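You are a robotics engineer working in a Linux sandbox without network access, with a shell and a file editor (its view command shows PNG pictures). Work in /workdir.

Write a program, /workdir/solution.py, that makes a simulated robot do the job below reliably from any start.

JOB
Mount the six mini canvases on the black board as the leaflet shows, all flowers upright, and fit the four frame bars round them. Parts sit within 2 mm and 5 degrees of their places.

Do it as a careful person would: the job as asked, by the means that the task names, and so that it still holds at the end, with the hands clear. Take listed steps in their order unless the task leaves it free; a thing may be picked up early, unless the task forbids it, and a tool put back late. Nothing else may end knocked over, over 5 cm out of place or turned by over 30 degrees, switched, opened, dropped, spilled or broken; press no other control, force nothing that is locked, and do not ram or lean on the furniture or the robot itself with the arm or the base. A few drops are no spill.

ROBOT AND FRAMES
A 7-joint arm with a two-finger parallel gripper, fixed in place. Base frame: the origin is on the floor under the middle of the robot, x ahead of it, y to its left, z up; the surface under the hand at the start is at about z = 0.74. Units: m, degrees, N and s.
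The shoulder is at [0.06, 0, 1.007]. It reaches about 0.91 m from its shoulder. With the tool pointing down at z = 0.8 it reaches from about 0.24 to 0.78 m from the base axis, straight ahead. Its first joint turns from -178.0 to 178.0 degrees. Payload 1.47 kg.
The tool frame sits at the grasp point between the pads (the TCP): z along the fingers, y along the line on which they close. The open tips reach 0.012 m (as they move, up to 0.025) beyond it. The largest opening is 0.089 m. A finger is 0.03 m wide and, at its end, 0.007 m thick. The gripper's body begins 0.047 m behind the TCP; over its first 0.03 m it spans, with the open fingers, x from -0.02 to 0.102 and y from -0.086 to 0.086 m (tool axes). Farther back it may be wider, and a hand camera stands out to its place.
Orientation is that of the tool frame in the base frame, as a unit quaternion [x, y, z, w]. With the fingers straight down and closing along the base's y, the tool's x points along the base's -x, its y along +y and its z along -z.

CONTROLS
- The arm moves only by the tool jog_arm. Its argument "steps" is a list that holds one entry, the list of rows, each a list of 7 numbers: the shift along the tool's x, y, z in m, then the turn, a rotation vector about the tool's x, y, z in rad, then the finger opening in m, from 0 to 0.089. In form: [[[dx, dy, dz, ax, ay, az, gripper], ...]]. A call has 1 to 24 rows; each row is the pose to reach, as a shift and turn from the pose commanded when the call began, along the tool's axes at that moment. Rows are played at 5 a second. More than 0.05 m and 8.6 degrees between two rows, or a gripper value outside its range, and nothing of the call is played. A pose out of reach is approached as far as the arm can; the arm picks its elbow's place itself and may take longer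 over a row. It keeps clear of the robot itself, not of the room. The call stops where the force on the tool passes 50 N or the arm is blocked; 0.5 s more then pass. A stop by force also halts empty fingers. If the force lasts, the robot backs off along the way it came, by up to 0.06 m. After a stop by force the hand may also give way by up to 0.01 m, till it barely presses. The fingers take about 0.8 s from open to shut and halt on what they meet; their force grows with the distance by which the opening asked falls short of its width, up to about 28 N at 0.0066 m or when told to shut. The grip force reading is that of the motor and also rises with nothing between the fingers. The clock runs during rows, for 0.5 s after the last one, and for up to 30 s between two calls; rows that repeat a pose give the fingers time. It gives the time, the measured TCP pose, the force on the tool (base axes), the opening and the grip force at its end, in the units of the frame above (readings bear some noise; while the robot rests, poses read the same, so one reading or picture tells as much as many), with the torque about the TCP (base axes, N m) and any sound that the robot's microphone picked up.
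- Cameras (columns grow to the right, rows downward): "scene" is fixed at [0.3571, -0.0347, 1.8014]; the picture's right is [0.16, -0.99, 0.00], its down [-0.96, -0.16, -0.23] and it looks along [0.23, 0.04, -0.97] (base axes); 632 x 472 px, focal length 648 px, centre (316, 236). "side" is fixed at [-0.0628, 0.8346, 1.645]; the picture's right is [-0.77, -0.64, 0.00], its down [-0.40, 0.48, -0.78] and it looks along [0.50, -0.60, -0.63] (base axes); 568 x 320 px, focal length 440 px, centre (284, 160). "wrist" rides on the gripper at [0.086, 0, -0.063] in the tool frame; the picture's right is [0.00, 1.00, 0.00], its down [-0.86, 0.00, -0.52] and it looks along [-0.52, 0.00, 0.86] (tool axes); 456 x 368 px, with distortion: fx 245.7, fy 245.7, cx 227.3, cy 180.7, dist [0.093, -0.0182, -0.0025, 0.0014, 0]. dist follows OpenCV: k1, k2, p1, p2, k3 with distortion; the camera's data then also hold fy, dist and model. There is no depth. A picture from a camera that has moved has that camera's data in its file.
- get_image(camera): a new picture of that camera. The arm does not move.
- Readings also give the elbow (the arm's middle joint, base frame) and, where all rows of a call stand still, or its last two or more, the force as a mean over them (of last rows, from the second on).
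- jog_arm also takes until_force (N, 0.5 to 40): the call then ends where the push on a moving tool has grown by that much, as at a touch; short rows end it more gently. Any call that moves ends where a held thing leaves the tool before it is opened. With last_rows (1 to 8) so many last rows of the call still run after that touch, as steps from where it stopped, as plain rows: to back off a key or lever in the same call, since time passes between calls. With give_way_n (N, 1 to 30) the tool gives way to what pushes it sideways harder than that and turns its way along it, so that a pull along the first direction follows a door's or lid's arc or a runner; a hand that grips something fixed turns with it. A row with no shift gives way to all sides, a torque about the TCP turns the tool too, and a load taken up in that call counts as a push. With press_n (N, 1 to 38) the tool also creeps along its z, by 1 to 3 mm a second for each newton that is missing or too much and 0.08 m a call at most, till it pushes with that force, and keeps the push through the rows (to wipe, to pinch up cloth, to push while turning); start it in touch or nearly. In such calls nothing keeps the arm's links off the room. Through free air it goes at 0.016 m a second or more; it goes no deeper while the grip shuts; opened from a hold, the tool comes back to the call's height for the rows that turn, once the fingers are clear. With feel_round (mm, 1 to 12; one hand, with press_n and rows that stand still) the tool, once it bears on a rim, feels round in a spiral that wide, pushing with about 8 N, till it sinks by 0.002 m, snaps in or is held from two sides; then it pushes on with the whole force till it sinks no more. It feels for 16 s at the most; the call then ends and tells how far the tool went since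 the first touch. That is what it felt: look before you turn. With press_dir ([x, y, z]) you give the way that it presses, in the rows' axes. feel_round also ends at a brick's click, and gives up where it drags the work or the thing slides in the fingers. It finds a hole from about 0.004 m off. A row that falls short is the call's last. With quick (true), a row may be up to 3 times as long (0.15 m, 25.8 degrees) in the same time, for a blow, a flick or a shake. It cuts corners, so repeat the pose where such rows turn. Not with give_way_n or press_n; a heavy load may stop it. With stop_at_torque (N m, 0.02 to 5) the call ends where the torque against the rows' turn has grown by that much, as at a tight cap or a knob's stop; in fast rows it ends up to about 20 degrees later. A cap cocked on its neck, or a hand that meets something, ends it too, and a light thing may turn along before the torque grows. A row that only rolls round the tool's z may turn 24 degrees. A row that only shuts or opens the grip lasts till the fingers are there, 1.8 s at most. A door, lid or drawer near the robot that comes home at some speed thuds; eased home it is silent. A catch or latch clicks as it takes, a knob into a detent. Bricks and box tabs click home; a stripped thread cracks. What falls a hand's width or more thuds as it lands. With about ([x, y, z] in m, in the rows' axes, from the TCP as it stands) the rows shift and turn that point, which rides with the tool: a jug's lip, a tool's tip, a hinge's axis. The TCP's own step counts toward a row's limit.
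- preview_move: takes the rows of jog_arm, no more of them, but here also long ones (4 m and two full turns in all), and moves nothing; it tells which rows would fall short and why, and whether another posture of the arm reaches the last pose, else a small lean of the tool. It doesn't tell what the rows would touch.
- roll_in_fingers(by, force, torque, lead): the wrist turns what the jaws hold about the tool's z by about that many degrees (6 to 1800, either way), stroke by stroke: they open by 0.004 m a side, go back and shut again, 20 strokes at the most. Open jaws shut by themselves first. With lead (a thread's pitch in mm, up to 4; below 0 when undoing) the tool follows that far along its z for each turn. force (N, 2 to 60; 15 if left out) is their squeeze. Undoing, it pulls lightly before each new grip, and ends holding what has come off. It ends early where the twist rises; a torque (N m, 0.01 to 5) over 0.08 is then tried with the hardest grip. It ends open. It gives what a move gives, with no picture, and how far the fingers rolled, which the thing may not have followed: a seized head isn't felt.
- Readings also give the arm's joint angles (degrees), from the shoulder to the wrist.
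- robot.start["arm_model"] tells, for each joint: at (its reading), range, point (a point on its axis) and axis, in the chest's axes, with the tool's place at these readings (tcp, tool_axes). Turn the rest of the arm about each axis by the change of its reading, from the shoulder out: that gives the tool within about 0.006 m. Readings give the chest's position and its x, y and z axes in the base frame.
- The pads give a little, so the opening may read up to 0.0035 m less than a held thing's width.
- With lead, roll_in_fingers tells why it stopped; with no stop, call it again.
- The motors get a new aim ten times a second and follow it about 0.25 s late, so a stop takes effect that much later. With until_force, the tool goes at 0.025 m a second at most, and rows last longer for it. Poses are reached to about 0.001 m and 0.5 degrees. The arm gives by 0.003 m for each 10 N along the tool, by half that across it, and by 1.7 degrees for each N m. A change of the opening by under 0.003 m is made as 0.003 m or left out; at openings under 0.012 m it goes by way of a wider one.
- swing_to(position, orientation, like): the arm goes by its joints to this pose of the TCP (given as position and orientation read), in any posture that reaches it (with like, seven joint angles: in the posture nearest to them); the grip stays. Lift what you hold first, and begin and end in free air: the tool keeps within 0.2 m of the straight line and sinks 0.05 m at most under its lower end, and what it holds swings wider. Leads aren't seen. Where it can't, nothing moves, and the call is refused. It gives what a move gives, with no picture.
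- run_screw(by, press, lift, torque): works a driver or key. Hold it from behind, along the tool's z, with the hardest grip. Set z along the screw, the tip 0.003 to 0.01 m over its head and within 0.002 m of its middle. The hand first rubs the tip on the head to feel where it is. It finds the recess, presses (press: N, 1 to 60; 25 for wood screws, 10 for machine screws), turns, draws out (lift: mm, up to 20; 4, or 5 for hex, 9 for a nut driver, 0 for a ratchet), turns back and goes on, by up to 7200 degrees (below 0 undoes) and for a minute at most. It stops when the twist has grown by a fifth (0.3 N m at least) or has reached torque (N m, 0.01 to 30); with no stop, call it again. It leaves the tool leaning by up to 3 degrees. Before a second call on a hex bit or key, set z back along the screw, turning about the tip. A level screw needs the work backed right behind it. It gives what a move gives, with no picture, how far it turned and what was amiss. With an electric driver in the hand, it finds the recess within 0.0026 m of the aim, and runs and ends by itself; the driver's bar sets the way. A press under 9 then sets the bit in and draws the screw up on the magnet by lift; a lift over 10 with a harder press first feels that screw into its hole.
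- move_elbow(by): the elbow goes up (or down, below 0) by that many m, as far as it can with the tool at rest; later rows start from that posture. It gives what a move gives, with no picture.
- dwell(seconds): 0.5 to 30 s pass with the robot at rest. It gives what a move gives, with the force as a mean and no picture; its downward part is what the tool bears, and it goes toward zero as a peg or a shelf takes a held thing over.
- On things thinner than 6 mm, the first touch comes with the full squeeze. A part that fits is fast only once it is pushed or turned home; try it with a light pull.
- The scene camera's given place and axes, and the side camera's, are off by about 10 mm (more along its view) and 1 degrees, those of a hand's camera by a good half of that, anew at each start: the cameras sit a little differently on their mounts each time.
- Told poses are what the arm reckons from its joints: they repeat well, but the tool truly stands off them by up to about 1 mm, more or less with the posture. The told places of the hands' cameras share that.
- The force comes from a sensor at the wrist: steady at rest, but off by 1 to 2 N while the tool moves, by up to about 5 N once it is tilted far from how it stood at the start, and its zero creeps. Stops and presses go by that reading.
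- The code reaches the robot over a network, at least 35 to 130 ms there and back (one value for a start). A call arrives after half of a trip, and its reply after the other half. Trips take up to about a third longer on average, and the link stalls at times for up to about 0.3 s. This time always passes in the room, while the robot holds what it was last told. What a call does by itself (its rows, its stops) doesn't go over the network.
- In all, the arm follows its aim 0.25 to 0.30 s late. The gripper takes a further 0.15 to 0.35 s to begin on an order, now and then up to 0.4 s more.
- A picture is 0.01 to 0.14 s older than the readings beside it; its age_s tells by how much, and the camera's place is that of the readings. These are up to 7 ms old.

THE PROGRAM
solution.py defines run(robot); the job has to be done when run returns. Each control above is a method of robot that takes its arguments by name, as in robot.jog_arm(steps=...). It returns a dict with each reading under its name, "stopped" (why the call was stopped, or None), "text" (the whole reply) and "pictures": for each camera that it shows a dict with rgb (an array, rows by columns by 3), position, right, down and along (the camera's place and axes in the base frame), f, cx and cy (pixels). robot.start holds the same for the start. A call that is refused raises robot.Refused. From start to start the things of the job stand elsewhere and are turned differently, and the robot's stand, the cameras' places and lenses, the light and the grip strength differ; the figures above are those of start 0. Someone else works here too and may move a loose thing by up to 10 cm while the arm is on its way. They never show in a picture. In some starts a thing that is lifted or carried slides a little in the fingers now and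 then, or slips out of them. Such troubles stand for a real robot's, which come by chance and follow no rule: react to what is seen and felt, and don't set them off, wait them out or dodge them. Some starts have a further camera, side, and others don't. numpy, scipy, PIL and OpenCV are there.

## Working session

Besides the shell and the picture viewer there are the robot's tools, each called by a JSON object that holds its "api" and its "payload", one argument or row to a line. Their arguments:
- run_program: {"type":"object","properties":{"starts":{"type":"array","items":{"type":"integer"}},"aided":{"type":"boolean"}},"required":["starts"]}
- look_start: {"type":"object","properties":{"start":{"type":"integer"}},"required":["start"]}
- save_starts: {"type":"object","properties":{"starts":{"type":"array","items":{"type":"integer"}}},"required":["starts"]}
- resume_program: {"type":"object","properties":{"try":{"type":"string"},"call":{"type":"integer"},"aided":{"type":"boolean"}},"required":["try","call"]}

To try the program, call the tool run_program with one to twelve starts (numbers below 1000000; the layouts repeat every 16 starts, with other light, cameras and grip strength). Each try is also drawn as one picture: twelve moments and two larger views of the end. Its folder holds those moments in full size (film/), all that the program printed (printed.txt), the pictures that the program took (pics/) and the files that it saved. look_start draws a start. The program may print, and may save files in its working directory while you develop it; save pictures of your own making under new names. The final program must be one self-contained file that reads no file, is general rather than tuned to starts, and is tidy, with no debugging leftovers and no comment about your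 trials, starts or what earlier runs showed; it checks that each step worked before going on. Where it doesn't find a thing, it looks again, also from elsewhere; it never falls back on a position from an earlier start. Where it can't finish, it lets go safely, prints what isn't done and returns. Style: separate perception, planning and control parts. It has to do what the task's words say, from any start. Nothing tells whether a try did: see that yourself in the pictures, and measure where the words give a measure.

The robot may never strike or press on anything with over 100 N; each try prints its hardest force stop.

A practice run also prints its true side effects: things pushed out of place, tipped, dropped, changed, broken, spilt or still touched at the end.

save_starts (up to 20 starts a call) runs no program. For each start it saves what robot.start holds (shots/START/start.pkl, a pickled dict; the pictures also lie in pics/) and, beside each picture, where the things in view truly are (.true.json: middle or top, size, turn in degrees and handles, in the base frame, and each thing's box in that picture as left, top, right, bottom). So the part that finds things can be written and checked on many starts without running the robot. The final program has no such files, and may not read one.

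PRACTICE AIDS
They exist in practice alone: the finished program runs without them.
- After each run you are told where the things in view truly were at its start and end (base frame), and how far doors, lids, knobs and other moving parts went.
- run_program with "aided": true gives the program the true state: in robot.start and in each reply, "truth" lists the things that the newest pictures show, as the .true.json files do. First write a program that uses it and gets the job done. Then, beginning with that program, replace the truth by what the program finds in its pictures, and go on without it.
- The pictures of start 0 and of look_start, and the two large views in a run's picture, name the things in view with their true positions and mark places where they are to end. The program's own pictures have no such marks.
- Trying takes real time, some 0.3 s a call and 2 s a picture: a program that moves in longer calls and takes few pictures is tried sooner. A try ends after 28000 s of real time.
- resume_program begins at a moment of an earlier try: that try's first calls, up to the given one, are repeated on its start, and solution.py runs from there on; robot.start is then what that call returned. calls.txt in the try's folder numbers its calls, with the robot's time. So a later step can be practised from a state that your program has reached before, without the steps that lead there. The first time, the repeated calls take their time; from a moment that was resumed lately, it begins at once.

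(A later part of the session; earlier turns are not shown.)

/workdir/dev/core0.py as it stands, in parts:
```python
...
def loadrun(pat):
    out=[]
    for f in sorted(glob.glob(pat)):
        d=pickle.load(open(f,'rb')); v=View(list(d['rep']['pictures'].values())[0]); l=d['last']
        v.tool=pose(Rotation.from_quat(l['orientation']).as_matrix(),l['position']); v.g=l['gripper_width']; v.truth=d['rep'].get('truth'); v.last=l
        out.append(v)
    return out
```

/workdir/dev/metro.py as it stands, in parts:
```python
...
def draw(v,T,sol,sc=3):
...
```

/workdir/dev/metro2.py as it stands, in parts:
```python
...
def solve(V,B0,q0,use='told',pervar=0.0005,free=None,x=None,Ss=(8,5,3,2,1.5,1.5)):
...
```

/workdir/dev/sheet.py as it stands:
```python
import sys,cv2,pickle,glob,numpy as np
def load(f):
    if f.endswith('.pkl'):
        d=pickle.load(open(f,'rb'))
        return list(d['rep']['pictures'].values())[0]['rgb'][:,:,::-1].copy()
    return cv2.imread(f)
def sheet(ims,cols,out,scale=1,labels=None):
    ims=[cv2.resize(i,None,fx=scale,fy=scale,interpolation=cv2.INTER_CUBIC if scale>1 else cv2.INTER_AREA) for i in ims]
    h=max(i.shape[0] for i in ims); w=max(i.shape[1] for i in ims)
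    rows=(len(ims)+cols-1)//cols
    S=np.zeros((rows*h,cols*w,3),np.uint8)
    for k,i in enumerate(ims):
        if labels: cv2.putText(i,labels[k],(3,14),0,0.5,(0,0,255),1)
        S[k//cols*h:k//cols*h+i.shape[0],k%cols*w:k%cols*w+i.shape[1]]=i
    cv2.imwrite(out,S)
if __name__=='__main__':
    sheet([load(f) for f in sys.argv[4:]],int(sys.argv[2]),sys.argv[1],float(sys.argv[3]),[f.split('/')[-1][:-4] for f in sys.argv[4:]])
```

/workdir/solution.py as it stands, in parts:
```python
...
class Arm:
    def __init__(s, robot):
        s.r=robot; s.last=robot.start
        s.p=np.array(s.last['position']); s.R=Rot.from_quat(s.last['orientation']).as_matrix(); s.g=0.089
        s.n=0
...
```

```bash
mkdir -p /workdir/src; cd /workdir
cat > src/10_kit.py <<'EOF'
"""Mounts six mini canvases on a backing board and fits the four frame bars round them.

Sections: geometry, the kit and the hand, perception, planning, control, the job.
Poses are 4 x 4 matrices; lengths are in metres and angles in degrees unless named otherwise.
"""
import itertools
from collections import namedtuple

import cv2
import numpy as np
from scipy.ndimage import gaussian_filter1d
from scipy.spatial.transform import Rotation


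# ======================================================================================
# Geometry
# ======================================================================================

def pose(rotation=np.eye(3), place=(0.0, 0.0, 0.0)):
    matrix = np.eye(4)
    matrix[:3, :3], matrix[:3, 3] = rotation, place
    return matrix


def shift(x=0.0, y=0.0, z=0.0):
    return pose(place=(x, y, z))


def turn(axis, degrees):
    return pose(Rotation.from_euler(axis, degrees, degrees=True).as_matrix())


def twist(step):
    """The pose for a shift and a rotation vector in radians."""
    return pose(Rotation.from_rotvec(step[3:6]).as_matrix(), step[:3])


def untwist(matrix):
    return np.r_[matrix[:3, 3], Rotation.from_matrix(matrix[:3, :3]).as_rotvec()]


def invert(matrix):
    return pose(matrix[:3, :3].T, -matrix[:3, :3].T @ matrix[:3, 3])


def carry(matrix, points):
    return np.asarray(points) @ matrix[:3, :3].T + matrix[:3, 3]


def carry_planes(matrix, planes):
    normals = planes[..., :3] @ matrix[:3, :3].T
    return np.concatenate([normals, (planes[..., 3] + normals @ matrix[:3, 3])[..., None]], -1)


def wrap(degrees):
    return (degrees + 180.0) % 360.0 - 180.0


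def bearing(vector):
    return np.degrees(np.arctan2(vector[1], vector[0]))


def heading(matrix):
    return bearing(matrix[:3, 0])


def lean(matrix):
    """The angle between a pose's z axis and straight up."""
    return np.degrees(np.arccos(np.clip(matrix[2, 2], -1.0, 1.0)))


def apart(first, second):
    """The distance and the angle between two poses."""
    step = untwist(invert(first) @ second)
    return np.linalg.norm(step[:3]), np.degrees(np.linalg.norm(step[3:]))


def ramp(value, low, high):
    return np.clip((value - low) / (high - low), 0.0, 1.0)


def spread(x, y, z, roll, pitch, yaw):
    """Standard deviations of a pose, given in millimetres and degrees."""
    return np.r_[np.array([x, y, z]) / 1000.0, np.radians([roll, pitch, yaw])]


def lattice(xs, ys, zs):
    return np.array(list(itertools.product(xs, ys, zs)), float)


def rectangle(length, width, x=0.0, y=0.0):
    return np.array([[-1, -1], [1, -1], [1, 1], [-1, 1]]) * [length / 2, width / 2] + [x, y]


def octagon(width, x, y):
    angles = np.arange(8) * np.pi / 4
    return np.c_[np.cos(angles), np.sin(angles)] * width / 2 / np.cos(np.pi / 8) + [x, y]


class Prism:
    """A convex solid: an anticlockwise outline drawn out along z, then put in its place."""

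    MOST_FACES = 10

    def __init__(self, outline, bottom, top, place=np.eye(4)):
        outline = np.asarray(outline, float)
        n = len(outline)
        sides = np.roll(outline, -1, 0) - outline
        normals = np.c_[sides[:, 1], -sides[:, 0], np.zeros(n)] / np.linalg.norm(sides, axis=1)[:, None]
        planes = np.vstack([np.c_[normals, (normals[:, :2] * outline).sum(1)], [0, 0, 1, top], [0, 0, -1, -bottom]])
        self.planes = carry_planes(place, planes[np.minimum(np.arange(self.MOST_FACES), n + 1)])
        self.corners = carry(place, np.vstack([np.c_[outline, np.full(n, z)] for z in (top, bottom)]))
        self.edges = [edge for i, j in zip(range(n), np.roll(range(n), -1))
                      for edge in ((i, j, i, n), (j + n, i + n, i, n + 1), (j, j + n, i, j))]

    def outline_points(self, pitch):
        runs = []
        for a, b, _, _ in self.edges:
            count = int(np.linalg.norm(self.corners[b] - self.corners[a]) / pitch) + 2
            runs.append(np.linspace(self.corners[a], self.corners[b], count))
        return np.vstack(runs)


def distance_outside(points, planes):
    """For each point, a lower bound of its distance from the nearest solid; below 0 inside one."""
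    if not len(planes):
        return np.ones(len(points))
    heights = points @ planes[..., :3].reshape(-1, 3).T - planes[..., 3].ravel()
    return heights.reshape(len(points), *planes.shape[:2]).max(2).min(1)


def shadowed(points, planes, margin):
    """Which points a solid, grown by the margin, hides from an eye at the origin."""
    slope = np.einsum('nk,sfk->nsf', points, planes[..., :3])
    slope[slope == 0] = 1e-12
    crossing = (planes[..., 3] + margin) / slope
    enter = np.where(slope < 0, crossing, -np.inf).max(2)
    leave = np.where(slope > 0, crossing, np.inf).min(2)
    return ((enter < leave) & (enter < 1) & (leave > 0)).any(1)


class Shape:
    """Solids, with their edges cut into short pieces that can be looked for in a picture."""

    PIECE = 0.008
    SAMPLES = 5
    LISTS = ('points', 'faces', 'spans', 'weights', 'paints', 'planes', 'wire')

    def __init__(self, **lists):
        self.__dict__.update(lists)

    @classmethod
    def of(cls, prism, paint, rim=1.0, crease=1.0, trim=0.0015):
        """Rim and crease weigh an edge when it is part of the outline, and when it lies inside it."""
        points, faces, spans = [], [], []
        for a, b, *pair in prism.edges:
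            start, end = prism.corners[a], prism.corners[b]
            length = np.linalg.norm(end - start)
            direction = (end - start) / length
            cut = min(trim, 0.3 * length)
            count = max(1, round((length - 2 * cut) / cls.PIECE))
            steps = np.linspace(cut, length - cut, count * cls.SAMPLES).reshape(count, cls.SAMPLES, 1)
            points.append(start + steps * direction)
            faces += [prism.planes[pair]] * count
            on_face = [np.abs(prism.corners @ face[:3] - face[3]) < 1e-6 for face in prism.planes[pair]]
            across = np.linalg.norm(np.cross(prism.corners - start, direction), axis=1)
            spans += [[across[chosen].max() for chosen in on_face]] * count
        return cls(points=np.vstack(points), faces=np.array(faces), spans=np.array(spans),
                   weights=np.tile([rim, crease], (len(faces), 1)), paints=np.tile(paint, (len(faces), 1)),
                   planes=prism.planes[None], wire=prism.outline_points(0.008))

    @classmethod
    def join(cls, shapes):
        return cls(**{name: np.concatenate([getattr(shape, name) for shape in shapes]) for name in cls.LISTS})

    def placed(self, matrix, weight=1.0):
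        return Shape(points=carry(matrix, self.points), faces=carry_planes(matrix, self.faces), spans=self.spans,
                     weights=self.weights * weight, paints=self.paints,
                     planes=carry_planes(matrix, self.planes), wire=carry(matrix, self.wire))


# ======================================================================================
# The kit and the hand
# ======================================================================================

# A paint is a hue, its tolerance, and the saturations at which a colour fails and passes as it.
# They hold once a picture is balanced so that the table top has TABLE_COLOUR.
TABLE_COLOUR = np.array([0.70, 0.62, 0.48])
PAINTS = {
    'blue': (227, 22, 0.22, 0.40), 'teal': (182, 18, 0.12, 0.30), 'green': (119, 35, 0.15, 0.35),
    'pink': (332, 22, 0.12, 0.30), 'orange': (22, 9, 0.45, 0.68), 'yellow': (45, 7, 0.38, 0.60),
    'bar': (29, 8, 0.34, 0.45), 'dowel': (36, 15, 0.15, 0.28), 'slab': (0, 1e4, 0.26, 0.16),
    'mat': (202, 35, 0.05, 0.11),
}

TABLE_GUESS = 0.74
MAT = 0.006
SLAB = (0.237, 0.211, 0.014)
BLOCK = (0.028, 0.048, 0.0128)
DOWEL = (0.0057, 0.0083)
CANVAS = (0.050, 0.070, 0.014)
CANVAS_SEAT = 0.0
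BAR_WIDTH, BAR_HEIGHT = 0.016, 0.030
BAR_LENGTH = {'long': 0.237, 'short': 0.211}
HOLE_OFFSET = {'long': 0.080, 'short': 0.060}

# The leaflet's steps, and the places on the board (origin: the middle of its top; y: up the picture).
# A canvas has its origin in its middle and y towards the blossom; a bar has y towards its outer face.
CANVAS_ROWS = (('blue', 'teal', 'green'), ('pink', 'orange', 'yellow'))
COLOURS = CANVAS_ROWS[0] + CANVAS_ROWS[1]
STEPS = CANVAS_ROWS + (('long', 'long'), ('short', 'short'))
CELLS = {colour: (0.066 * (column - 1), 0.043 * (1 - 2 * row))
         for row, colours in enumerate(CANVAS_ROWS) for column, colour in enumerate(colours)}
SEATS = {colour: [shift(x, y, CANVAS_SEAT + CANVAS[2] / 2)] for colour, (x, y) in CELLS.items()}
SEATS['long'] = [turn('z', side) @ shift(0, 0.098, BAR_HEIGHT / 2) for side in (0, 180)]
SEATS['short'] = [turn('z', side) @ shift(0, 0.111, BAR_HEIGHT / 2) for side in (90, -90)]
DOWELS = [carry(seat, (end * HOLE_OFFSET[kind], 0, 0))[:2]
          for kind in BAR_LENGTH for seat in SEATS[kind] for end in (-1, 1)]


def bar_prism(length):
    outer, inner, side = length / 2, length / 2 - BAR_WIDTH, BAR_WIDTH / 2
    return Prism([(-inner, -side), (inner, -side), (outer, side), (-outer, side)], -BAR_HEIGHT / 2, BAR_HEIGHT / 2)


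SHAPES = {colour: Shape.of(Prism(rectangle(*CANVAS[:2]), -CANVAS[2] / 2, CANVAS[2] / 2), PAINTS[colour], crease=0.6)
          for colour in COLOURS}
SHAPES.update({kind: Shape.of(bar_prism(length), PAINTS['bar']) for kind, length in BAR_LENGTH.items()})
SLAB_SHAPE = Shape.of(Prism(rectangle(*SLAB[:2]), -SLAB[2], 0), PAINTS['slab'], crease=0.0)
BLOCK_SHAPES = [Shape.of(Prism(rectangle(*BLOCK[:2], x, y), 0, BLOCK[2]), PAINTS['dowel'], crease=0.0, trim=0.003)
                for x, y in CELLS.values()]
DOWEL_SHAPES = [Shape.of(Prism(octagon(DOWEL[0], x, y), 0, DOWEL[1]), PAINTS['dowel'], rim=2.0, crease=0.0)
                for x, y in DOWELS]
BARE_BOARD = Shape.join([SLAB_SHAPE] + BLOCK_SHAPES + DOWEL_SHAPES)

LEAFLET = (0.42, 0.193, 0.265)
LEAFLET_LEAN = 26.0
ACROSS_X = pose(np.array([[0, 0, 1], [1, 0, 0], [0, 1, 0]]))
WIDE_OPEN = 0.089
PAD_WIDTH = 0.030


def leaflet_prism(foot):
    """The leaflet, from the middle of its front foot edge (x along that edge, y towards its back)."""
    width, depth, height = LEAFLET
    side = [(0, 0), (depth, 0), (depth, height), (height * np.tan(np.radians(LEAFLET_LEAN)), height)]
    return Prism(side, -width / 2, width / 2, foot @ ACROSS_X)


def tip_reach(opening):
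    """How far the finger tips stand beyond the TCP."""
    return np.interp(opening, [0.0, 0.03, 0.04, 0.05, 0.06, 0.075, 0.089],
                     [0.025, 0.025, 0.024, 0.0228, 0.021, 0.017, 0.012])


def finger_prisms(opening):
    """Tip, finger and linkage of either side, in the tool frame."""
    inner, tip = opening / 2, tip_reach(opening)
    knee = 0.064 + 0.25 * opening
    sides = [([(inner, tip - 0.008), (inner + 0.007, tip - 0.008), (inner + 0.007, tip), (inner, tip)], 0.015),
             ([(inner, tip - 0.045), (inner + 0.013, tip - 0.045), (inner + 0.011, tip - 0.008),
               (inner, tip - 0.008)], 0.015),
             ([(0.01, -0.08), (knee, -0.08), (knee, -0.045), (inner + 0.013, tip - 0.040),
               (inner, tip - 0.040)], 0.017)]
    return [Prism(side, -half, half, turn('z', angle) @ ACROSS_X) for side, half in sides for angle in (0, 180)]


HAND_BODY = [Prism(rectangle(0.076, 0.104), -0.20, -0.047), Prism(rectangle(0.05, 0.07, -0.035), -0.125, -0.075),
             Prism(rectangle(0.08, 0.036, 0.068), -0.11, -0.045), Prism(octagon(0.14, 0, 0), -0.32, -0.16)]


def is_bar(kind):
    return kind in BAR_LENGTH


def part_name(kind):
    return f'{kind} frame bar' if is_bar(kind) else f'{kind} canvas'


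class Part:
    """A canvas or a bar: where it was last seen and, once it is fitted, its seat on the board."""

    def __init__(self, kind, place, score=0.0):
        self.kind, self.pose, self.score = kind, place, score
        self.shape = SHAPES[kind]
        self.seat = None
        self.on_board = None

    @property
    def planes(self):
        return carry_planes(self.pose, self.shape.planes)

    def overlaps(self, other):
        return distance_outside(carry(self.pose, self.shape.wire * [0.9, 0.5, 0.5]), other.planes).min() < -0.001


EOF
cat > src/20_perception.py <<'EOF'
# ======================================================================================
# Perception: pictures and edge fitting
# ======================================================================================

NO_SOLIDS = np.zeros((0, Prism.MOST_FACES, 4))
Pieces = namedtuple('Pieces', 'points pixels normals weights paints is_rim')
Fit = namedtuple('Fit', 'pose score support')


def to_hsv(rgb):
    return cv2.cvtColor(np.ascontiguousarray(np.maximum(rgb, 0), np.float32), cv2.COLOR_RGB2HSV)


def likeness(hsv, paint):
    """How well colours pass as a paint, from 0 to 1."""
    hue, tolerance, fails, passes = np.moveaxis(np.asarray(paint, np.float32), -1, 0)
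    return np.exp(-(wrap(hsv[..., 0] - hue) / tolerance) ** 4) * ramp(hsv[..., 1], fails, passes)


def contrast_features(rgb):
    """Channels in which changes of colour count more than changes of shade."""
    red, green, blue = np.moveaxis(np.log(np.maximum(rgb, 0) + 0.07), -1, 0)
    return np.stack([red - green, 0.7 * (blue - green), 0.2 * (red + green + blue)], -1)


def sample(image, pixels):
    grid = pixels.reshape(len(pixels), -1, 2).astype(np.float32)
    values = cv2.remap(image, grid[..., 0], grid[..., 1], cv2.INTER_LINEAR, borderMode=cv2.BORDER_REPLICATE)
    return values.reshape(pixels.shape[:-1] + image.shape[2:])


class Camera:
    """The wrist camera: its lens, its colour balance and its place on the tool."""

    def __init__(self, shot, tool):
        self.focal = np.array([shot['f'], shot.get('fy', shot['f'])])
        self.centre = np.array([shot['cx'], shot['cy']])
        self.distortion = np.array(shot.get('dist', np.zeros(5)), float)
        self.size = np.array(shot['rgb'].shape[1::-1])
        axes = Rotation.from_matrix(np.column_stack([shot['right'], shot['down'], shot['along']])).as_matrix()
        self.mount = invert(tool) @ pose(axes, shot['position'])
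        self.mount_doubt = 0.010
        rgb = shot['rgb'].astype(np.float32) / 255
        hue, saturation, value = np.moveaxis(to_hsv(rgb), -1, 0)
        table = (hue > 15) & (hue < 70) & (saturation > 0.12) & (saturation < 0.5) & (value > 0.3)
        self.balance = TABLE_COLOUR / np.median(rgb[table], 0) if table.mean() > 0.05 else np.ones(3)

    def project(self, points):
        depth = np.maximum(points[..., 2], 1e-3)
        x, y = np.clip(points[..., 0] / depth, -1.4, 1.4), np.clip(points[..., 1] / depth, -1.4, 1.4)
        k1, k2, p1, p2, k3 = self.distortion
        r2 = x * x + y * y
        radial = 1 + r2 * (k1 + r2 * (k2 + r2 * k3))
        return np.stack([x * radial + 2 * p1 * x * y + p2 * (r2 + 2 * x * x),
                         y * radial + p1 * (r2 + 2 * y * y) + 2 * p2 * x * y], -1) * self.focal + self.centre

    def covers(self, pixels, border):
        return ((pixels >= border) & (pixels <= self.size - 1 - border)).all(-1)


class Picture:
    """A wrist picture, with the tool's pose and opening at the time."""

    def __init__(self, shot, camera, tool, opening):
        self.camera, self.tool = camera, tool
        self.rgb = (shot['rgb'] * camera.balance / 255).astype(np.float32)
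        self.hsv = to_hsv(cv2.GaussianBlur(self.rgb, (0, 0), 0.7))
        self.fingers = np.array([prism.planes for prism in finger_prisms(opening)])
        smooth = cv2.GaussianBlur(contrast_features(self.rgb), (0, 0), 0.9)
        dy, dx = np.gradient(smooth, axis=(0, 1))
        self.gradients = np.stack([(dx * dx).sum(2), (dx * dy).sum(2), (dy * dy).sum(2)], -1)

    @property
    def eye(self):
        return self.tool @ self.camera.mount

    def pixels(self, points):
        return self.camera.project(carry(invert(self.eye), points))

    def sees(self, points, solids=NO_SOLIDS, border=3):
        """Which points are in the picture and behind neither a finger nor one of the solids."""
        to_eye = invert(self.eye)
        local = carry(to_eye, points)
        seen = self.camera.covers(self.camera.project(local), border) & (local[:, 2] > 0.02)
        fingers = carry_planes(invert(self.camera.mount), self.fingers)
        seen[seen] = ~shadowed(local[seen], fingers, self.camera.mount_doubt)
        if len(solids):
            seen[seen] = ~shadowed(local[seen], carry_planes(to_eye, solids), 0.001)
        return seen

    def pieces(self, shape, place, solids, border=4):
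        """The pieces of a shape's edges that this picture should show."""
        to_eye = invert(self.eye) @ place
        eye = invert(to_eye)[:3, 3]
        above = shape.faces[..., :3] @ eye - shape.faces[..., 3]
        facing = (above > 0).sum(1)
        weights = np.where(facing == 2, shape.weights[:, 1], shape.weights[:, 0]) * (facing > 0)
        middles = shape.points.mean(1)
        face_pixels = above * shape.spans * self.camera.focal[0] / ((middles - eye) ** 2).sum(1)[:, None]
        weights = weights * np.where(((face_pixels > 0.6) & (face_pixels < 2.5)).any(1), 0.3, 1.0)
        keep = np.nonzero(weights > 0)[0]
        for end in (0, -1):
            keep = keep[self.sees(carry(place, shape.points[keep, end]), solids, border)]
        if len(shape.planes) > 1:
            keep = keep[~shadowed(carry(to_eye, middles[keep]), carry_planes(to_eye, shape.planes), -0.0003)]
        pixels = self.camera.project(carry(to_eye, shape.points[keep]))
        run = pixels[:, -1] - pixels[:, 0]
        length = np.linalg.norm(run, axis=1) + 1e-9
        normals = run[:, ::-1] * [1, -1] / length[:, None]
        inward = self.camera.project(carry(to_eye, middles[keep] - 1e-4 * shape.faces[keep, :, :3].sum(1)))
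        outward = ((inward - self.camera.project(carry(to_eye, middles[keep]))) * normals).sum(1) < 0
        return Pieces(middles[keep], pixels, np.where(outward[:, None], normals, -normals),
                      weights[keep] * np.minimum(length / 6, 1), shape.paints[keep], facing[keep] == 1)

    def edge_offsets(self, pieces, reach):
        """How many pixels along its normal each piece's edge lies, and how clear that edge is."""
        step, side = 0.5, 5
        offsets = np.arange(-round(reach / step) - side, round(reach / step) + side + 1) * step
        rows = np.arange(len(pieces.points))
        lines = pieces.pixels[:, :, None] + pieces.normals[:, None, None] * offsets[:, None]
        profile = sample(self.rgb, lines).mean(1)
        slope = np.linalg.norm(gaussian_filter1d(contrast_features(profile), 1.7, 1, 1, mode='nearest'), axis=2) / step
        like = gaussian_filter1d(likeness(to_hsv(profile), pieces.paints[:, None]), 1.5, 1, mode='nearest')
        inside, outside = np.roll(like, 4, 1), np.roll(like, -4, 1)
        rim = np.where(pieces.is_rim[:, None], 1 - 0.5 * outside, 0.4 + 0.4 * outside)
        clarity = slope * (0.3 + 0.7 * inside) * rim
        peaks = (slope >= np.roll(slope, 1, 1)) & (slope >= np.roll(slope, -1, 1)) & (np.abs(offsets) <= reach)
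        best = np.argmax(np.sqrt(clarity) * peaks * np.exp(-0.5 * (offsets / reach) ** 2), 1)
        found = peaks[rows, best]
        best = np.clip(best, side, len(offsets) - 1 - side)
        jump = profile[rows, best + 4] - profile[rows, best - 4]
        rise = gaussian_filter1d((profile * jump[:, None]).sum(2), 1.3, 1, 1, mode='nearest')
        top = best + np.argmax(rise[rows[:, None], best[:, None] + np.arange(-2, 3)], 1) - 2
        before, at, after = (rise[rows, top + k] for k in (-1, 0, 1))
        fine = np.clip((before - after) / np.minimum(2 * (before - 2 * at + after), -1e-12), -0.5, 0.5)
        return offsets[top] + fine * step, clarity[rows, best] * found

    def edge_evidence(self, pieces, places):
        """For many poses at once: how much of an edge there is under the pieces."""
        to_eye = invert(self.eye) @ places
        local = np.einsum('pij,nj->pni', to_eye[:, :3, :3], pieces.points) + to_eye[:, None, :3, 3]
        xx, xy, yy = np.moveaxis(sample(self.gradients, self.camera.project(local)), -1, 0)
        nx, ny = pieces.normals.T
        across = np.maximum(xx * nx * nx + 2 * xy * nx * ny + yy * ny * ny, 0)
        edge = np.maximum(np.sqrt(across) - 1.5 * np.sqrt(np.maximum(xx + yy - across, 0)), 0)
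        return (edge / (edge + 0.04) - 0.3) @ pieces.weights


def match_edges(picture, shape, place, solids, reach):
    """Pairs a shape's pieces with edges; gives the pieces, the lines they belong on, and the trust in each."""
    pieces = picture.pieces(shape, place, solids)
    if not len(pieces.points):
        return pieces, np.zeros(0), np.zeros(0)
    offsets, clarity = picture.edge_offsets(pieces, reach)
    lines = (pieces.pixels.mean(1) * pieces.normals).sum(1) + offsets
    return pieces, lines, ramp(clarity, 0.010, 0.035)


def edge_errors(camera, to_eye, match):
    pieces, lines, _ = match
    return (camera.project(carry(to_eye, pieces.points)) * pieces.normals).sum(1) - lines


def robust_solve(errors, weights, guess, sigma, scale):
    """Minimises weighted pixel errors, discounting those beyond the scale, with a prior about zero."""
    for _ in range(3):
        now = errors(guess)
        slopes = np.array([errors(guess + 1e-6 * unit) - now for unit in np.eye(len(guess))]).T / 1e-6
        trust = weights / (1 + (now / scale) ** 2) / (1.5 * scale) ** 2
        normal = slopes.T @ (slopes * trust[:, None]) + np.diag(sigma ** -2.0)
        guess = guess - np.linalg.solve(normal, slopes.T @ (trust * now) + guess / sigma ** 2)
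    return guess


def rate(shape, place, pictures, solids=NO_SOLIDS):
    """Scores a pose by the edges that bear it out against those that are missing."""
    borne, total = 0.0, 1e-9
    for picture in pictures:
        match = match_edges(picture, shape, place, solids, 2.0)
        errors = edge_errors(picture.camera, invert(picture.eye) @ place, match)
        borne += (match[0].weights * match[2] * ramp(np.abs(errors), 1.8, 0.7)).sum()
        total += match[0].weights.sum()
    return Fit(place, 2 * borne - total, borne / total if total > 4 else 0.0)


def fit(shape, start, pictures, sigma, solids=NO_SOLIDS, reaches=(5, 3, 2, 1.5), prior=None):
    """Moves a shape from its start until its edges lie on those in the pictures."""
    prior = start if prior is None else prior
    step = untwist(invert(prior) @ start)
    views = [invert(picture.eye) @ prior for picture in pictures]
    camera = pictures[0].camera
    for reach in reaches:
        matches = [match_edges(picture, shape, prior @ twist(step), solids, reach) for picture in pictures]
        weights = np.concatenate([match[0].weights * match[2] for match in matches])

        def errors(guess):
            moved = twist(guess)
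            return np.concatenate([edge_errors(camera, view @ moved, match) for view, match in zip(views, matches)])

        step = robust_solve(errors, weights, step, sigma, reach / 3)
    return rate(shape, prior @ twist(step), pictures, solids)


def sweep(shape, start, steps, pictures, solids=NO_SOLIDS, only=None):
    """Tries many small moves of a shape; gives the poses and their evidence, the best first."""
    moves = np.tile(np.eye(4), (len(steps), 1, 1))
    moves[:, :3, :3], moves[:, :3, 3] = Rotation.from_rotvec(steps[:, 3:]).as_matrix(), steps[:, :3]
    places = start @ moves
    evidence = np.zeros(len(places))
    for picture in pictures:
        pieces = picture.pieces(shape, start, solids)
        if only is not None:
            pieces = Pieces(*(values[only(pieces.points)] for values in pieces))
        if len(pieces.points):
            evidence += picture.edge_evidence(pieces, places)
    order = np.argsort(-evidence)
    return places[order], evidence[order]


def steps_of(x=(0,), y=(0,), z=(0,), roll=(0,), pitch=(0,), yaw=(0,)):
    """Every combination of these shifts in millimetres and turns in degrees."""
    return np.array(list(itertools.product(x, y, z, roll, pitch, yaw)), float) * spread(1, 1, 1, 1, 1, 1)


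def distinct(places, count, distance=0.003, angle=3.0):
    """The first few poses that differ from each other."""
    chosen = []
    for place in places[:200]:
        if all(np.any(np.array(apart(place, other)) > (distance, angle)) for other in chosen):
            chosen.append(place)
            if len(chosen) == count:
                break
    return chosen


def best_of(fits):
    return max(fits, key=lambda found: found.score, default=Fit(None, -np.inf, 0.0))


def calibrate(pictures, sightings):
    """Finds the camera's true mount from pictures of the board; gives the board's pose.

    A sighting is the board's pose in one picture's camera frame.
    """
    camera = pictures[0].camera
    told = camera.mount
    board = pictures[-1].eye @ sightings[-1]
    board = shift(*board[:3, 3]) @ turn('z', heading(board))
    sigma = np.r_[spread(8, 8, 8, 1, 1, 1), spread(30, 30, 15, 0.2, 0.2, 5),
                  np.tile(spread(0.2, 0.2, 0.2, 0.06, 0.06, 0.06), len(pictures))]

    def views(guess):
        mount, place = told @ twist(guess[:6]), board @ twist(guess[6:12])
        return [invert(picture.tool @ twist(slack) @ mount) @ place
                for picture, slack in zip(pictures, guess[12:].reshape(-1, 6))]

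    guess = np.zeros(len(sigma))
    matches = [match_edges(picture, BARE_BOARD, picture.eye @ sighting, NO_SOLIDS, 1.5)
               for picture, sighting in zip(pictures, sightings)]
    weights = np.concatenate([match[0].weights * match[2] for match in matches])

    def errors(values):
        return np.concatenate([edge_errors(camera, view, match) for view, match in zip(views(values), matches)])

    for scale in (10.0, 2.0, 0.5):
        guess = robust_solve(errors, weights, guess, sigma, scale)
    slack = np.abs(guess[12:].reshape(-1, 6)[:, :3]).max()
    misfit = np.average(np.minimum(np.abs(errors(guess)), 2), weights=weights + 1e-9)
    return told @ twist(guess[:6]), board @ twist(guess[6:12]), slack < 0.0012 and misfit < 0.6


EOF
cat > src/30_detection.py <<'EOF'
# ======================================================================================
# Perception: finding things
# ======================================================================================

RESTING = spread(20, 20, 8, 8, 8, 20)
ON_TABLE = spread(20, 20, 0.3, 0.1, 0.1, 10)
FREE = spread(30, 30, 15, 2, 2, 10)


class Plan:
    """A picture redrawn as seen from straight above, true for things at one height."""

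    def __init__(self, picture, height, cell, radius=0.42):
        eye = picture.eye
        drop = eye[2, 3] - height
        self.cell, self.height, self.picture = cell, height, picture
        middle = eye[:2, 3] + eye[:2, 2] * drop / max(-eye[2, 2], 0.3)
        steps = np.arange(-1, 1, cell / min(radius, 1.2 * drop)) * min(radius, 1.2 * drop)
        self.points = np.stack(np.broadcast_arrays(middle[0] + steps, middle[1] + steps[:, None], height), -1)
        self.hsv = to_hsv(sample(picture.rgb, picture.pixels(self.points)))
        coarse = self.points[::3, ::3]
        seen = picture.sees(coarse.reshape(-1, 3)).reshape(coarse.shape[:2])
        self.seen = np.kron(seen, np.ones((3, 3), np.float32))[:len(steps), :len(steps)]

    def stamp(self, half_size, yaw, draw):
        """A filter kernel: draw(x, y) gives its values in the frame of a thing turned by yaw."""
        steps = np.arange(-round(half_size / self.cell), round(half_size / self.cell) + 1) * self.cell
        x, y = np.meshgrid(steps, steps)
        c, s = np.cos(np.radians(yaw)), np.sin(np.radians(yaw))
        return draw(c * x + s * y, c * y - s * x).astype(np.float32)

    def search(self, evidence, half_size, yaws, draw, count, least, spacing):
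        """The best places for a pattern, as (score, pose); what isn't in sight counts as nothing."""
        evidence = (evidence * self.seen).astype(np.float32)
        scores = []
        for yaw in yaws:
            kernel = self.stamp(half_size, yaw, draw)
            kernel = np.where(kernel > 0, kernel / kernel[kernel > 0].sum(), kernel / -kernel[kernel < 0].sum())
            scores.append(cv2.filter2D(evidence, -1, kernel, borderType=cv2.BORDER_CONSTANT))
        turned, best = np.argmax(scores, 0), np.max(scores, 0)
        found = []
        while len(found) < count and best.max() > least:
            cell = np.unravel_index(np.argmax(best), best.shape)
            place = shift(*self.points[cell]) @ turn('z', yaws[turned[cell]])
            found.append((best[cell], place))
            best[(np.abs(carry(invert(place), self.points)[..., :2]) < spacing).all(-1)] = -1
        return found


def within(x, y, length, width):
    return (np.abs(x) < length / 2) & (np.abs(y) < width / 2)


def at_height(place, eye, height):
    """A pose slid along the line of sight to another height."""
    ray = place[:3, 3] - eye[:3, 3]
    return shift(*ray * (height - place[2, 3]) / ray[2]) @ place


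def paint_share(pictures, points, paint, solids=NO_SOLIDS):
    """How well the points show a paint in the picture that shows it best."""
    shares = [0.0]
    for picture in pictures:
        seen = picture.sees(points, solids)
        if seen.mean() > 0.4:
            shares.append(likeness(sample(picture.hsv, picture.pixels(points[seen])[None]), paint).mean())
    return max(shares)


def board_pattern(x, y):
    bright = np.any([within(x - cx, y - cy, 0.022, 0.042) for cx, cy in CELLS.values()], 0)
    covered = np.any([within(x - cx, y - cy, 0.052, 0.072) for cx, cy in CELLS.values()], 0)
    around = within(x, y, SLAB[0] + 0.03, SLAB[1] + 0.03) & ~within(x, y, SLAB[0] + 0.008, SLAB[1] + 0.008)
    return 1.0 * (within(x, y, 0.206, 0.180) & ~covered) - bright - 0.6 * around


def find_board(pictures, shape, table, sigma, solids=NO_SOLIDS, like=0.0):
    """The board's pose; of its two like ways round, the one with a heading nearest to `like`."""
    fits = []
    for picture in pictures:
        plan = Plan(picture, table + SLAB[2] + 0.006, 0.003)
        level = np.percentile(plan.hsv[..., 2][plan.seen > 0], 85)
        dark = ramp(plan.hsv[..., 2] / level, 0.65, 0.42) * ramp(plan.hsv[..., 1], 0.45, 0.25)
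        for _, place in plan.search(dark, 0.18, np.arange(0, 180, 4), board_pattern, 2, 0.2, (0.04, 0.04)):
            place = at_height(place, picture.eye, table + SLAB[2])
            if abs(wrap(heading(place) - like)) > 90:
                place = place @ turn('z', 180)
            steps = steps_of(range(-8, 9, 2), range(-8, 9, 2), yaw=range(-4, 5))
            start = sweep(shape, place, steps, [picture], solids)[0][0]
            fits.append(fit(shape, start, [picture], sigma, solids, reaches=(8, 5, 3, 2, 1.5)))
    return best_of(found for found in fits if found.support > 0.55)


def canvas_pattern(x, y):
    face = within(x, y, 0.046, 0.066) & ~within(x, y, 0.020, 0.034)
    return 1.0 * face - (within(x, y, 0.076, 0.096) & ~within(x, y, 0.060, 0.080))


def blossom_sign(pictures, place, solids):
    """Above 0 if the white blossom lies on the +y half of a canvas, below 0 if on the other."""
    patch = lattice(np.linspace(-0.009, 0.009, 10), np.linspace(0.009, 0.017, 5), [CANVAS[2] / 2])
    sign = 0.0
    for picture in pictures:
        ends = [carry(place, patch * [1, end, 1]) for end in (1, -1)]
        if all(picture.sees(points, solids).mean() > 0.8 for points in ends):
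            colours = [sample(picture.rgb, picture.pixels(points)[None])[0] for points in ends]
            white = [np.mean(rgb.min(1) / (rgb.max(1) + 0.05)) for rgb in colours]
            sign += white[0] - white[1]
    return sign


def find_canvas(colour, pictures, table, solids=NO_SOLIDS, known=()):
    """The canvas of one colour, with y towards its blossom, or None."""
    shape, paint = SHAPES[colour], PAINTS[colour]
    guesses = []
    for picture in pictures:
        plan = Plan(picture, table + MAT + CANVAS[2] - 0.003, 0.002)
        matches = plan.search(likeness(plan.hsv, paint), 0.062, np.arange(0, 180, 10), canvas_pattern,
                              2, 0.25, (0.02, 0.02))
        guesses += [(score, place, picture) for score, place in matches]
    guesses.sort(key=lambda guess: -guess[0])
    starts = list(known)
    steps = steps_of(np.arange(-6, 7, 1.5), np.arange(-6, 7, 1.5), (-4, 0, 4), yaw=np.arange(-7.5, 8, 2.5))
    for _, place, picture in guesses[:3]:
        for height in (0.010, 0.022, 0.034):
            top = at_height(place, picture.eye, table + height + CANVAS[2] / 2)
            starts.append(sweep(shape, top @ shift(z=-CANVAS[2] / 2), steps, pictures, solids)[0][0])
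    face = lattice(np.linspace(-0.022, 0.022, 8), np.linspace(-0.032, 0.032, 10), [CANVAS[2] / 2])
    fits = [fit(shape, start, pictures, RESTING, solids) for start in distinct(starts, 8)]
    found = best_of(found for found in fits if found.support > 0.5 and found.pose[2, 3] > table + 0.003
                    and paint_share(pictures, carry(found.pose, face), paint, solids) > 0.3)
    if found.pose is None:
        return None
    place = found.pose
    if blossom_sign(pictures, place, solids) < 0:
        place = place @ turn('z', 180)
    return Part(colour, place, found.score)


def bar_pattern(x, y):
    return 1.0 * within(x, y, 0.19, 0.012) - (within(x, y, 0.29, 0.05) & ~within(x, y, 0.25, 0.028))


def bar_fits(line, picture, pictures, table, solids):
    """Fits each kind of bar, standing or lying, to a streak of wood seen in one picture."""
    def middle(points):
        return np.abs(points[:, 0]) < 0.075

    def ends(points):
        return np.abs(points[:, 0]) > 0.085

    fits = []
    steps = steps_of(y=np.arange(-10, 11, 1.25), z=(-4, 0, 4), yaw=np.arange(-3, 3.1, 0.5))
    for roll, half in ((0, BAR_HEIGHT / 2), (90, BAR_WIDTH / 2)):
        swept = []
        for base in (0.003, 0.015, 0.027):
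            start = at_height(line, picture.eye, table + base + 2 * half) @ shift(z=-half)
            rolled = np.c_[steps[:, :3] @ turn('x', roll)[:3, :3], steps[:, 3:] @ turn('x', roll)[:3, :3]]
            places, evidence = sweep(SHAPES['short'], start @ turn('x', roll), rolled, pictures, solids, middle)
            swept.append((evidence[0], places[0]))
        start = max(swept, key=lambda entry: entry[0])[1]
        start = fit(SHAPES['short'], start, pictures, spread(0.1, 10, 10, 8, 8, 8), solids, (3, 2)).pose
        options = []
        for kind, flip in itertools.product(BAR_LENGTH, (0, 180)):
            places, evidence = sweep(SHAPES[kind], start @ turn('z', flip), steps_of(np.arange(-45, 46, 1.0)),
                                     pictures, solids, ends)
            options.append((evidence[0], kind, places[0]))
        for _, kind, place in sorted(options, key=lambda option: -option[0])[:2]:
            fits.append((kind, fit(SHAPES[kind], place, pictures, RESTING, solids, (4, 2, 1.5))))
    return fits


def is_plausible_bar(kind, found, pictures, table, solids):
    lowest = carry(found.pose, SHAPES[kind].wire)[:, 2].min()
    upper = found.pose[:3, 3] + np.outer(np.linspace(-0.08, 0.08, 30), found.pose[:3, 0]) + [0, 0, 0.008]
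    return (found.support > 0.5 and table - 0.004 < lowest < table + 0.05
            and paint_share(pictures, upper, PAINTS['bar'], solids) > 0.5)


def find_bars(pictures, table, solids=NO_SOLIDS, known=()):
    """All bars in the pictures. Top and bottom look alike from most sides: see holes_sign."""
    fits = [(bar.kind, fit(bar.shape, bar.pose, pictures, RESTING, solids)) for bar in known]
    lines = []
    for picture in pictures:
        plan = Plan(picture, table + MAT + BAR_HEIGHT - 0.004, 0.0025)
        wood = likeness(plan.hsv, PAINTS['bar'])
        if (wood * plan.seen).sum() > 100:
            level = np.percentile(plan.hsv[..., 2][wood * plan.seen > 0.5], 85)
            wood = wood * ramp(plan.hsv[..., 2] / level, 0.25, 0.8)
            lines += [(score, place, picture) for score, place in
                      plan.search(wood, 0.148, np.arange(0, 180, 3), bar_pattern, 6, 0.3, (0.12, 0.014))]
    settled = [found.pose for _, found in fits if found.support > 0.8]
    for _, line, picture in sorted(lines, key=lambda entry: -entry[0]):
        tips = carry(line, [(-0.05, 0, 0), (0.05, 0, 0)])
        if any((np.abs(carry(invert(place), tips)) < (0.13, 0.014, 0.03)).all() for place in settled):
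            continue
        new = bar_fits(line, picture, pictures, table, solids)
        settled += [found.pose for _, found in new if found.support > 0.8]
        fits += new
    bars = []
    for kind, found in sorted(fits, key=lambda entry: -entry[1].score):
        bar = Part(kind, found.pose, found.score)
        if is_plausible_bar(kind, found, pictures, table, solids) and not any(bar.overlaps(b) for b in bars):
            bars.append(bar)
    return bars


def holes_sign(bar, pictures, solids):
    """For the bar's -z and +z face: how dark it is at the dowel holes, or None if it wasn't seen."""
    ring = np.array([(0, 0, 0), (-0.009, 0, 0), (0.009, 0, 0)])
    signs = []
    for face in (-1, 1):
        darkness = []
        for picture, end in itertools.product(pictures, (-1, 1)):
            points = carry(bar.pose, ring + (end * HOLE_OFFSET[bar.kind], 0, face * BAR_HEIGHT / 2))
            sight = picture.eye[:3, 3] - points[0]
            width = face * sight @ bar.pose[:3, 2] * 0.007 * picture.camera.focal[0] / (sight @ sight)
            if width > 3 and picture.sees(points, solids).all():
                value = sample(picture.hsv, picture.pixels(points)[None])[0, :, 2]
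                darkness.append(1 - value[0] / value[1:].min())
        signs.append(np.mean(darkness) if darkness else None)
    return signs


def find_leaflet(pictures, table):
    """The middle of the leaflet's front foot edge (x along it, y towards its back), or None."""
    paper = []
    for picture in pictures:
        plan = Plan(picture, table + 0.002, 0.003)
        level = np.percentile(plan.hsv[..., 2][plan.seen > 0], 60)
        pale = (plan.hsv[..., 1] < 0.16) & (plan.hsv[..., 2] > 0.72 * level) & (plan.seen > 0)
        pale &= likeness(plan.hsv, PAINTS['mat']) < 0.5
        count, labels, stats, _ = cv2.connectedComponentsWithStats(pale.astype(np.uint8))
        paper += [plan.points[labels == k][:, :2] for k in range(1, count) if stats[k, 2:4].max() * plan.cell > 0.1]
    if not paper:
        return None
    paper = np.vstack(paper)
    best = (0, None)
    for yaw in np.arange(-130.0, -50.0):
        local = paper @ turn('z', yaw)[:2, :2]
        front = np.percentile(local[:, 1], 0.5)
        edge = local[local[:, 1] < front + 0.008, 0]
        covered = len(np.unique(np.round(edge / 0.006))) + len(edge) / 1000
        if covered > best[0]:
            middle = np.mean(np.percentile(edge, [1, 99]))
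            best = (covered, turn('z', yaw) @ shift(middle, front, table))
    return best[1] if best[0] > 20 else None


EOF
cat > dev/build.py <<'EOF'
import glob,sys,os
root=os.path.dirname(os.path.dirname(os.path.abspath(__file__)))
s=''.join(open(f).read() for f in sorted(glob.glob(root+'/src/*.py')))
open(root+'/dev/prog.py','w').write(s)
if len(sys.argv)>1:
    for f in sys.argv[1:]:
        if f!='final': s+='\n\n'+open(f).read()
    open(root+'/solution.py','w').write(s.rstrip()+'\n')
EOF
cat > dev/off.py <<'EOF'
from prog import *
import pickle,glob,time
from sheet import sheet
np.set_printoptions(precision=2,suppress=True,linewidth=170)
def loadp(pat,cam=None):
    out=[]
    for f in sorted(glob.glob(pat)):
        d=pickle.load(open(f,'rb')); sh=d['rep']['pictures']['wrist']; l=d['last']
        tool=pose(Rotation.from_quat(l['orientation']).as_matrix(),l['position'])
        cam=cam or Camera(sh,tool); p=Picture(sh,cam,tool,l['gripper_width']); p.truth=d['rep'].get('truth'); out.append(p)
    return out
def overlay(p,items,sc=2,solids=NO_SOLIDS):
    im=cv2.resize(np.clip(p.rgb[:,:,::-1]*255,0,255).astype(np.uint8),None,fx=sc,fy=sc,interpolation=cv2.INTER_CUBIC)
    for shape,T in items:
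        m=match_edges(p,shape,T,solids,2.0); e=edge_errors(p.camera,invert(p.eye)@T,m)
        for px,t,er in zip(m[0].pixels,m[2],e):
            ok=t*ramp(abs(er),1.8,.7)>.5
            cv2.polylines(im,[((px+.5)*sc*16-8).astype(np.int32)],False,(0,255,0) if ok else (0,0,255),1,cv2.LINE_AA,4)
    return im
def terr(T,name,truth,sym=360):
    c=[t for t in truth if t['name'].startswith(name) and 'yaw' in t]
    if not c: return None
    t=min(c,key=lambda t:np.linalg.norm(T[:3,3]-t['centre']))
    return np.r_[(T[:3,3]-t['centre'])*1000,(heading(T)-t['yaw']+sym/2)%sym-sym/2,lean(T)-t['tilt']].round(1)
EOF
cat > dev/t1.py <<'EOF'
from off import *
import sys
for s in range(16,24):
    P=loadp(f'../runs/006_start{s}/p00[123]*.pkl'); t0=time.time()
    truth=[t for p in P for t in p.truth]
    b=find_board(P[:1],BARE_BOARD,.74,FREE); print(s,'board',terr(b.pose,'backing',truth,180),round(b.support,2),round(time.time()-t0,1))
    # crude mount from truth
    t=[t for t in truth if t['name'][:4]=='back'][0]; B=shift(*t['centre'][:2],.754)@turn('z',t['yaw'])
    P[0].camera.mount=invert(P[0].tool)@shift(*(B[:3,3]-b.pose[:3,3]))@P[0].eye; P[0].camera.mount_doubt=.004
    L=find_leaflet(P,.74); print('  leaf',None if L is None else terr(L@shift(0,.0965,.133),'float',truth))
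    items=[]; t0=time.time()
    for c in COLOURS:
        q=find_canvas(c,P,.74); print('  ',c,q and (terr(q.pose,c+' mini',truth),round(q.score)),end='')
        if q: items.append((q.shape,q.pose))
    print(round(time.time()-t0,1)); t0=time.time()
    for q in find_bars(P,.74): print('  ',q.kind,terr(q.pose,q.kind,truth),round(q.score),end=''); items.append((q.shape,q.pose))
    print(round(time.time()-t0,1))
    if s==16: sheet([overlay(p,items) for p in P[1:]],2,'../view/a.png')
EOF
cd dev; python3 build.py; python3 t1.py
```

```text
16 board [ 0.9 -3.6 -6.6  0.2  0.9] 0.97 0.4
  leaf None
   blue (array([ 0. ,  0.6, -2. ,  0.6,  4.9]), 32)   teal (array([-0.7, -0.6, -1.1,  0. ,  0.8]), 29)   green (array([ 1.5,  1.8, -6.8, -0.4,  2.8]), 16)   pink (array([-0.8, -0.1, -1.8,  0.8,  3.4]), 21)   orange (array([ 1. , -1.2,  3. , -0.1,  4.2]), 25)   yellow (array([ 0. ,  0.4, -1.2,  0.8,  4.1]), 37)5.6
   short [-0.2  0.3  1.5 -0.   0.9] 107   long [ 0.8 -0.6  1.2  0.6  0.7] 104   long [ 1.   0.3  2.4 -0.   1.9] 98   short [-0.2  0.5  2.5 -0.  -0.7] 553.3
17 board [ 1.5 -2.2  0.6 -0.5  0.2] 0.98 0.4
  leaf [ 2.1 -1.5 -0.   0.   0. ]
   blue (array([-0.1,  0.2,  0.5,  1. ,  2.7]), 40)   teal (array([-0. , -0.2, -1.1, -0.8,  2.6]), 28)   green (array([ 2.5,  1.5, -8.1,  0.5,  2.1]), 14)   pink (array([ 0.4, -0. , -0.9,  0.2,  0.1]), 43)   orange (array([ 0.4, -1.1,  2.9,  0.1,  4.5]), 26)   yellow (array([ 0.2, -0.2, -0.2,  0.7,  0.3]), 27)5.6
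   short [-0.6  0.2 -0.3  0.   0.4] 124   long [-0.5  0.2 -0.4  0.   0.2] 120   long [-0.8  0.3 -0.6 -0.3  0.2] 98   short [-4.   2.7 14.1 -0.4  6.5] 182.8
18 board [ 4.2  8.5  8.7 -0.1  0.7] 0.97 0.3
  leaf [ 0.6  1.3 -0.  -1.   0. ]
   blue (array([-0.9,  0.7,  1.7,  0.3,  3.4]), 38)   teal (array([ 0.1,  0.7, -0.2, -0.5,  0.9]), 31)   green (array([ 1.3,  1.3, -4. , -0.7,  3.4]), 14)   pink (array([ 0.3,  0.8, -0.2, -0.7,  0.9]), 36)   orange (array([-1.4,  0.4, -2.9,  1.4, -3.2]), 12)   yellow (array([-0.3,  0.4,  2.5, -0.2,  3.9]), 45)5.2
   long [-0.1 -0.7 -1.6 -0.3  0.2] 129   short [ 0.8 -0.7 -1.8 -0.3  0.1] 121   long [ 0.5 -1.1 -2.6 -0.3  0.6] 93   short [ 1.2 -1.2  8.3 -0.9  8.2] 612.7
19 board [-2.4 -1.  -1.1 -0.6  0.6] 0.97 0.3
  leaf [ 2.1 -0.2  0.   0.   0. ]
   blue (array([ 0.5, -0.2, -0.4, -0.3,  0.7]), 42)   teal (array([ 0.1, -0.1, -0.7, -1.1,  0.3]), 27)   green (array([ 0.2, -0.2,  1.1,  0.5,  1.8]), 28)   pink (array([ 0.3, -0.6,  0.2, -0. ,  0.4]), 44)   orange (array([ 0.4, -0.5,  1.6, -0.2,  1.8]), 33)   yellow (array([ 0.5, -0.2,  0. , -0.1,  1. ]), 47)5.9
   long [-0.6 -0.7 -0.7  0.3  0.7] 95   long [  18.2   47.1   -0.8 -179.7    0.7] 74   short [-0.6 -0.6 -0.9  0.5  1.2] 62   long [ 0.4 -1.8  5.3 -0.3  7.4] 452.9
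20 board [-2.6  6.8  0.7 -0.7  0.2] 0.95 0.3
  leaf None
   blue (array([ 1.8, -0.1,  1.8,  0.2,  3.7]), 29)   teal (array([ 1.1,  1.6, -1.4, -0.6,  0.7]), 26)   green (array([ 1.1,  0.9, -5. ,  0.1,  3.6]), 21)   pink (array([ 0.3, -0.2, -0.9, -0.1,  0.5]), 21)   orange (array([1.8, 0.5, 2.5, 0. , 0.4]), 9)   yellow (array([ 0.6,  0.6,  2.9, -0.1,  4.3]), 37)5.5
   long [ 0.1 -0.  -0.6 -0.2  0.2] 130   short [-1.3  1.2 -1.2 -0.2  0.7] 111   long [-2.4  0.2 -1.8 -0.2  0.8] 103   short [-1.4  0.1 -2.3 -0.2  0.5] 783.1
21 board [ 3.1  6.2 18.1  1.   0.7] 0.97 0.3
  leaf [ 2.4  5.4 -0.   0.   0. ]
   blue (array([-1.5,  1.1,  3.8,  1.1,  3.8]), 31)   teal (array([ 1.3,  0.2, -2.3,  0.5,  1.2]), 21)   green (array([ 0.5,  2.2, -4.2,  0.3,  3.6]), 16)   pink (array([-1.5,  2.7, -1.2,  0.3,  1.5]), 28)   orange (array([-0.3, -0.6,  1.7,  1. ,  4.8]), 27)   yellow (array([-0.2, -1. , -2.4,  0.2,  1.5]), 17)4.9
   long [-1.2  1.4 -1.   0.5  0.6] 130   short [ 2.   0.3 -2.   0.5  0.6] 123   long [ 2.5 -0.  -3.2  0.5  0.8] 103   short [ 3.9 -4.4 22.9  0.4  6.2] 37   short [ 1.8  2.5 13.1  1.2  3.7] 26   short [  -8.   -25.2   17.1 -179.5   82.6] 152.6
22 board [-3.  -0.8 -0.3 -0.6  0.5] 0.96 0.3
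  leaf None
   blue (array([ 1.3,  0.3, -1.5, -0.3,  1.5]), 32)   teal (array([ 0.9,  0.9, -1.6, -0.4,  4.5]), 45)   green (array([ 0.9, -0.1,  0.1,  0.8,  2.2]), 31)   pink (array([ 0.4, -0. , -0.3, -0.1, -1.4]), 37)   orange (array([1.1, 0.2, 0.4, 0. , 2.7]), 33)   yellow (array([ 1.6,  0.9, -1.2, -0.4,  1.4]), 45)5.6
   long [-0.   0.2 -1.8 -0.5  0.4] 99   short [ 0.8 -1.4 -0.8 -0.1  4.5] 64   short [-0.  -0.  -2.1 -0.5  0.8] 64   long [ 0.4 -0.3 -1.6 -0.5  1.3] 47   short [-19.2  59.1  23.2   0.2  89.3] 42.4
23 board [-1.6  0.3  0.4  0.3  0.6] 0.96 0.3
  leaf [ 0.3 -0.1  0.   0.   0. ]
   blue (array([-0.4,  0.6,  2. ,  0.8,  3.9]), 38)   teal (array([-0.1,  0.7, -0.7,  0.7,  0.7]), 28)   green (array([ 1.3,  1.9, -7.2, -1. ,  4.5]), 20)   pink (array([ 0.5,  0.7, -1.4,  0.3,  2.8]), 39)   orange (array([-0.2,  0.6, -0.7,  0.1,  5.6]), 26)   yellow (array([ 0.2,  0.7,  2.6, -0. ,  3.4]), 45)5.6
   short [-0.1  0.2 -1.6  0.2  0.4] 124   long [ 0.2  0.3 -0.8  0.1  0.5] 119   long [ 0.2 -0.2 -2.6  0.2  0.3] 115   long [   6.1  -58.6  -11.3 -179.7   87. ] 52   long [-15.7 -48.4   5.1   0.4   5.1] 242.6
```

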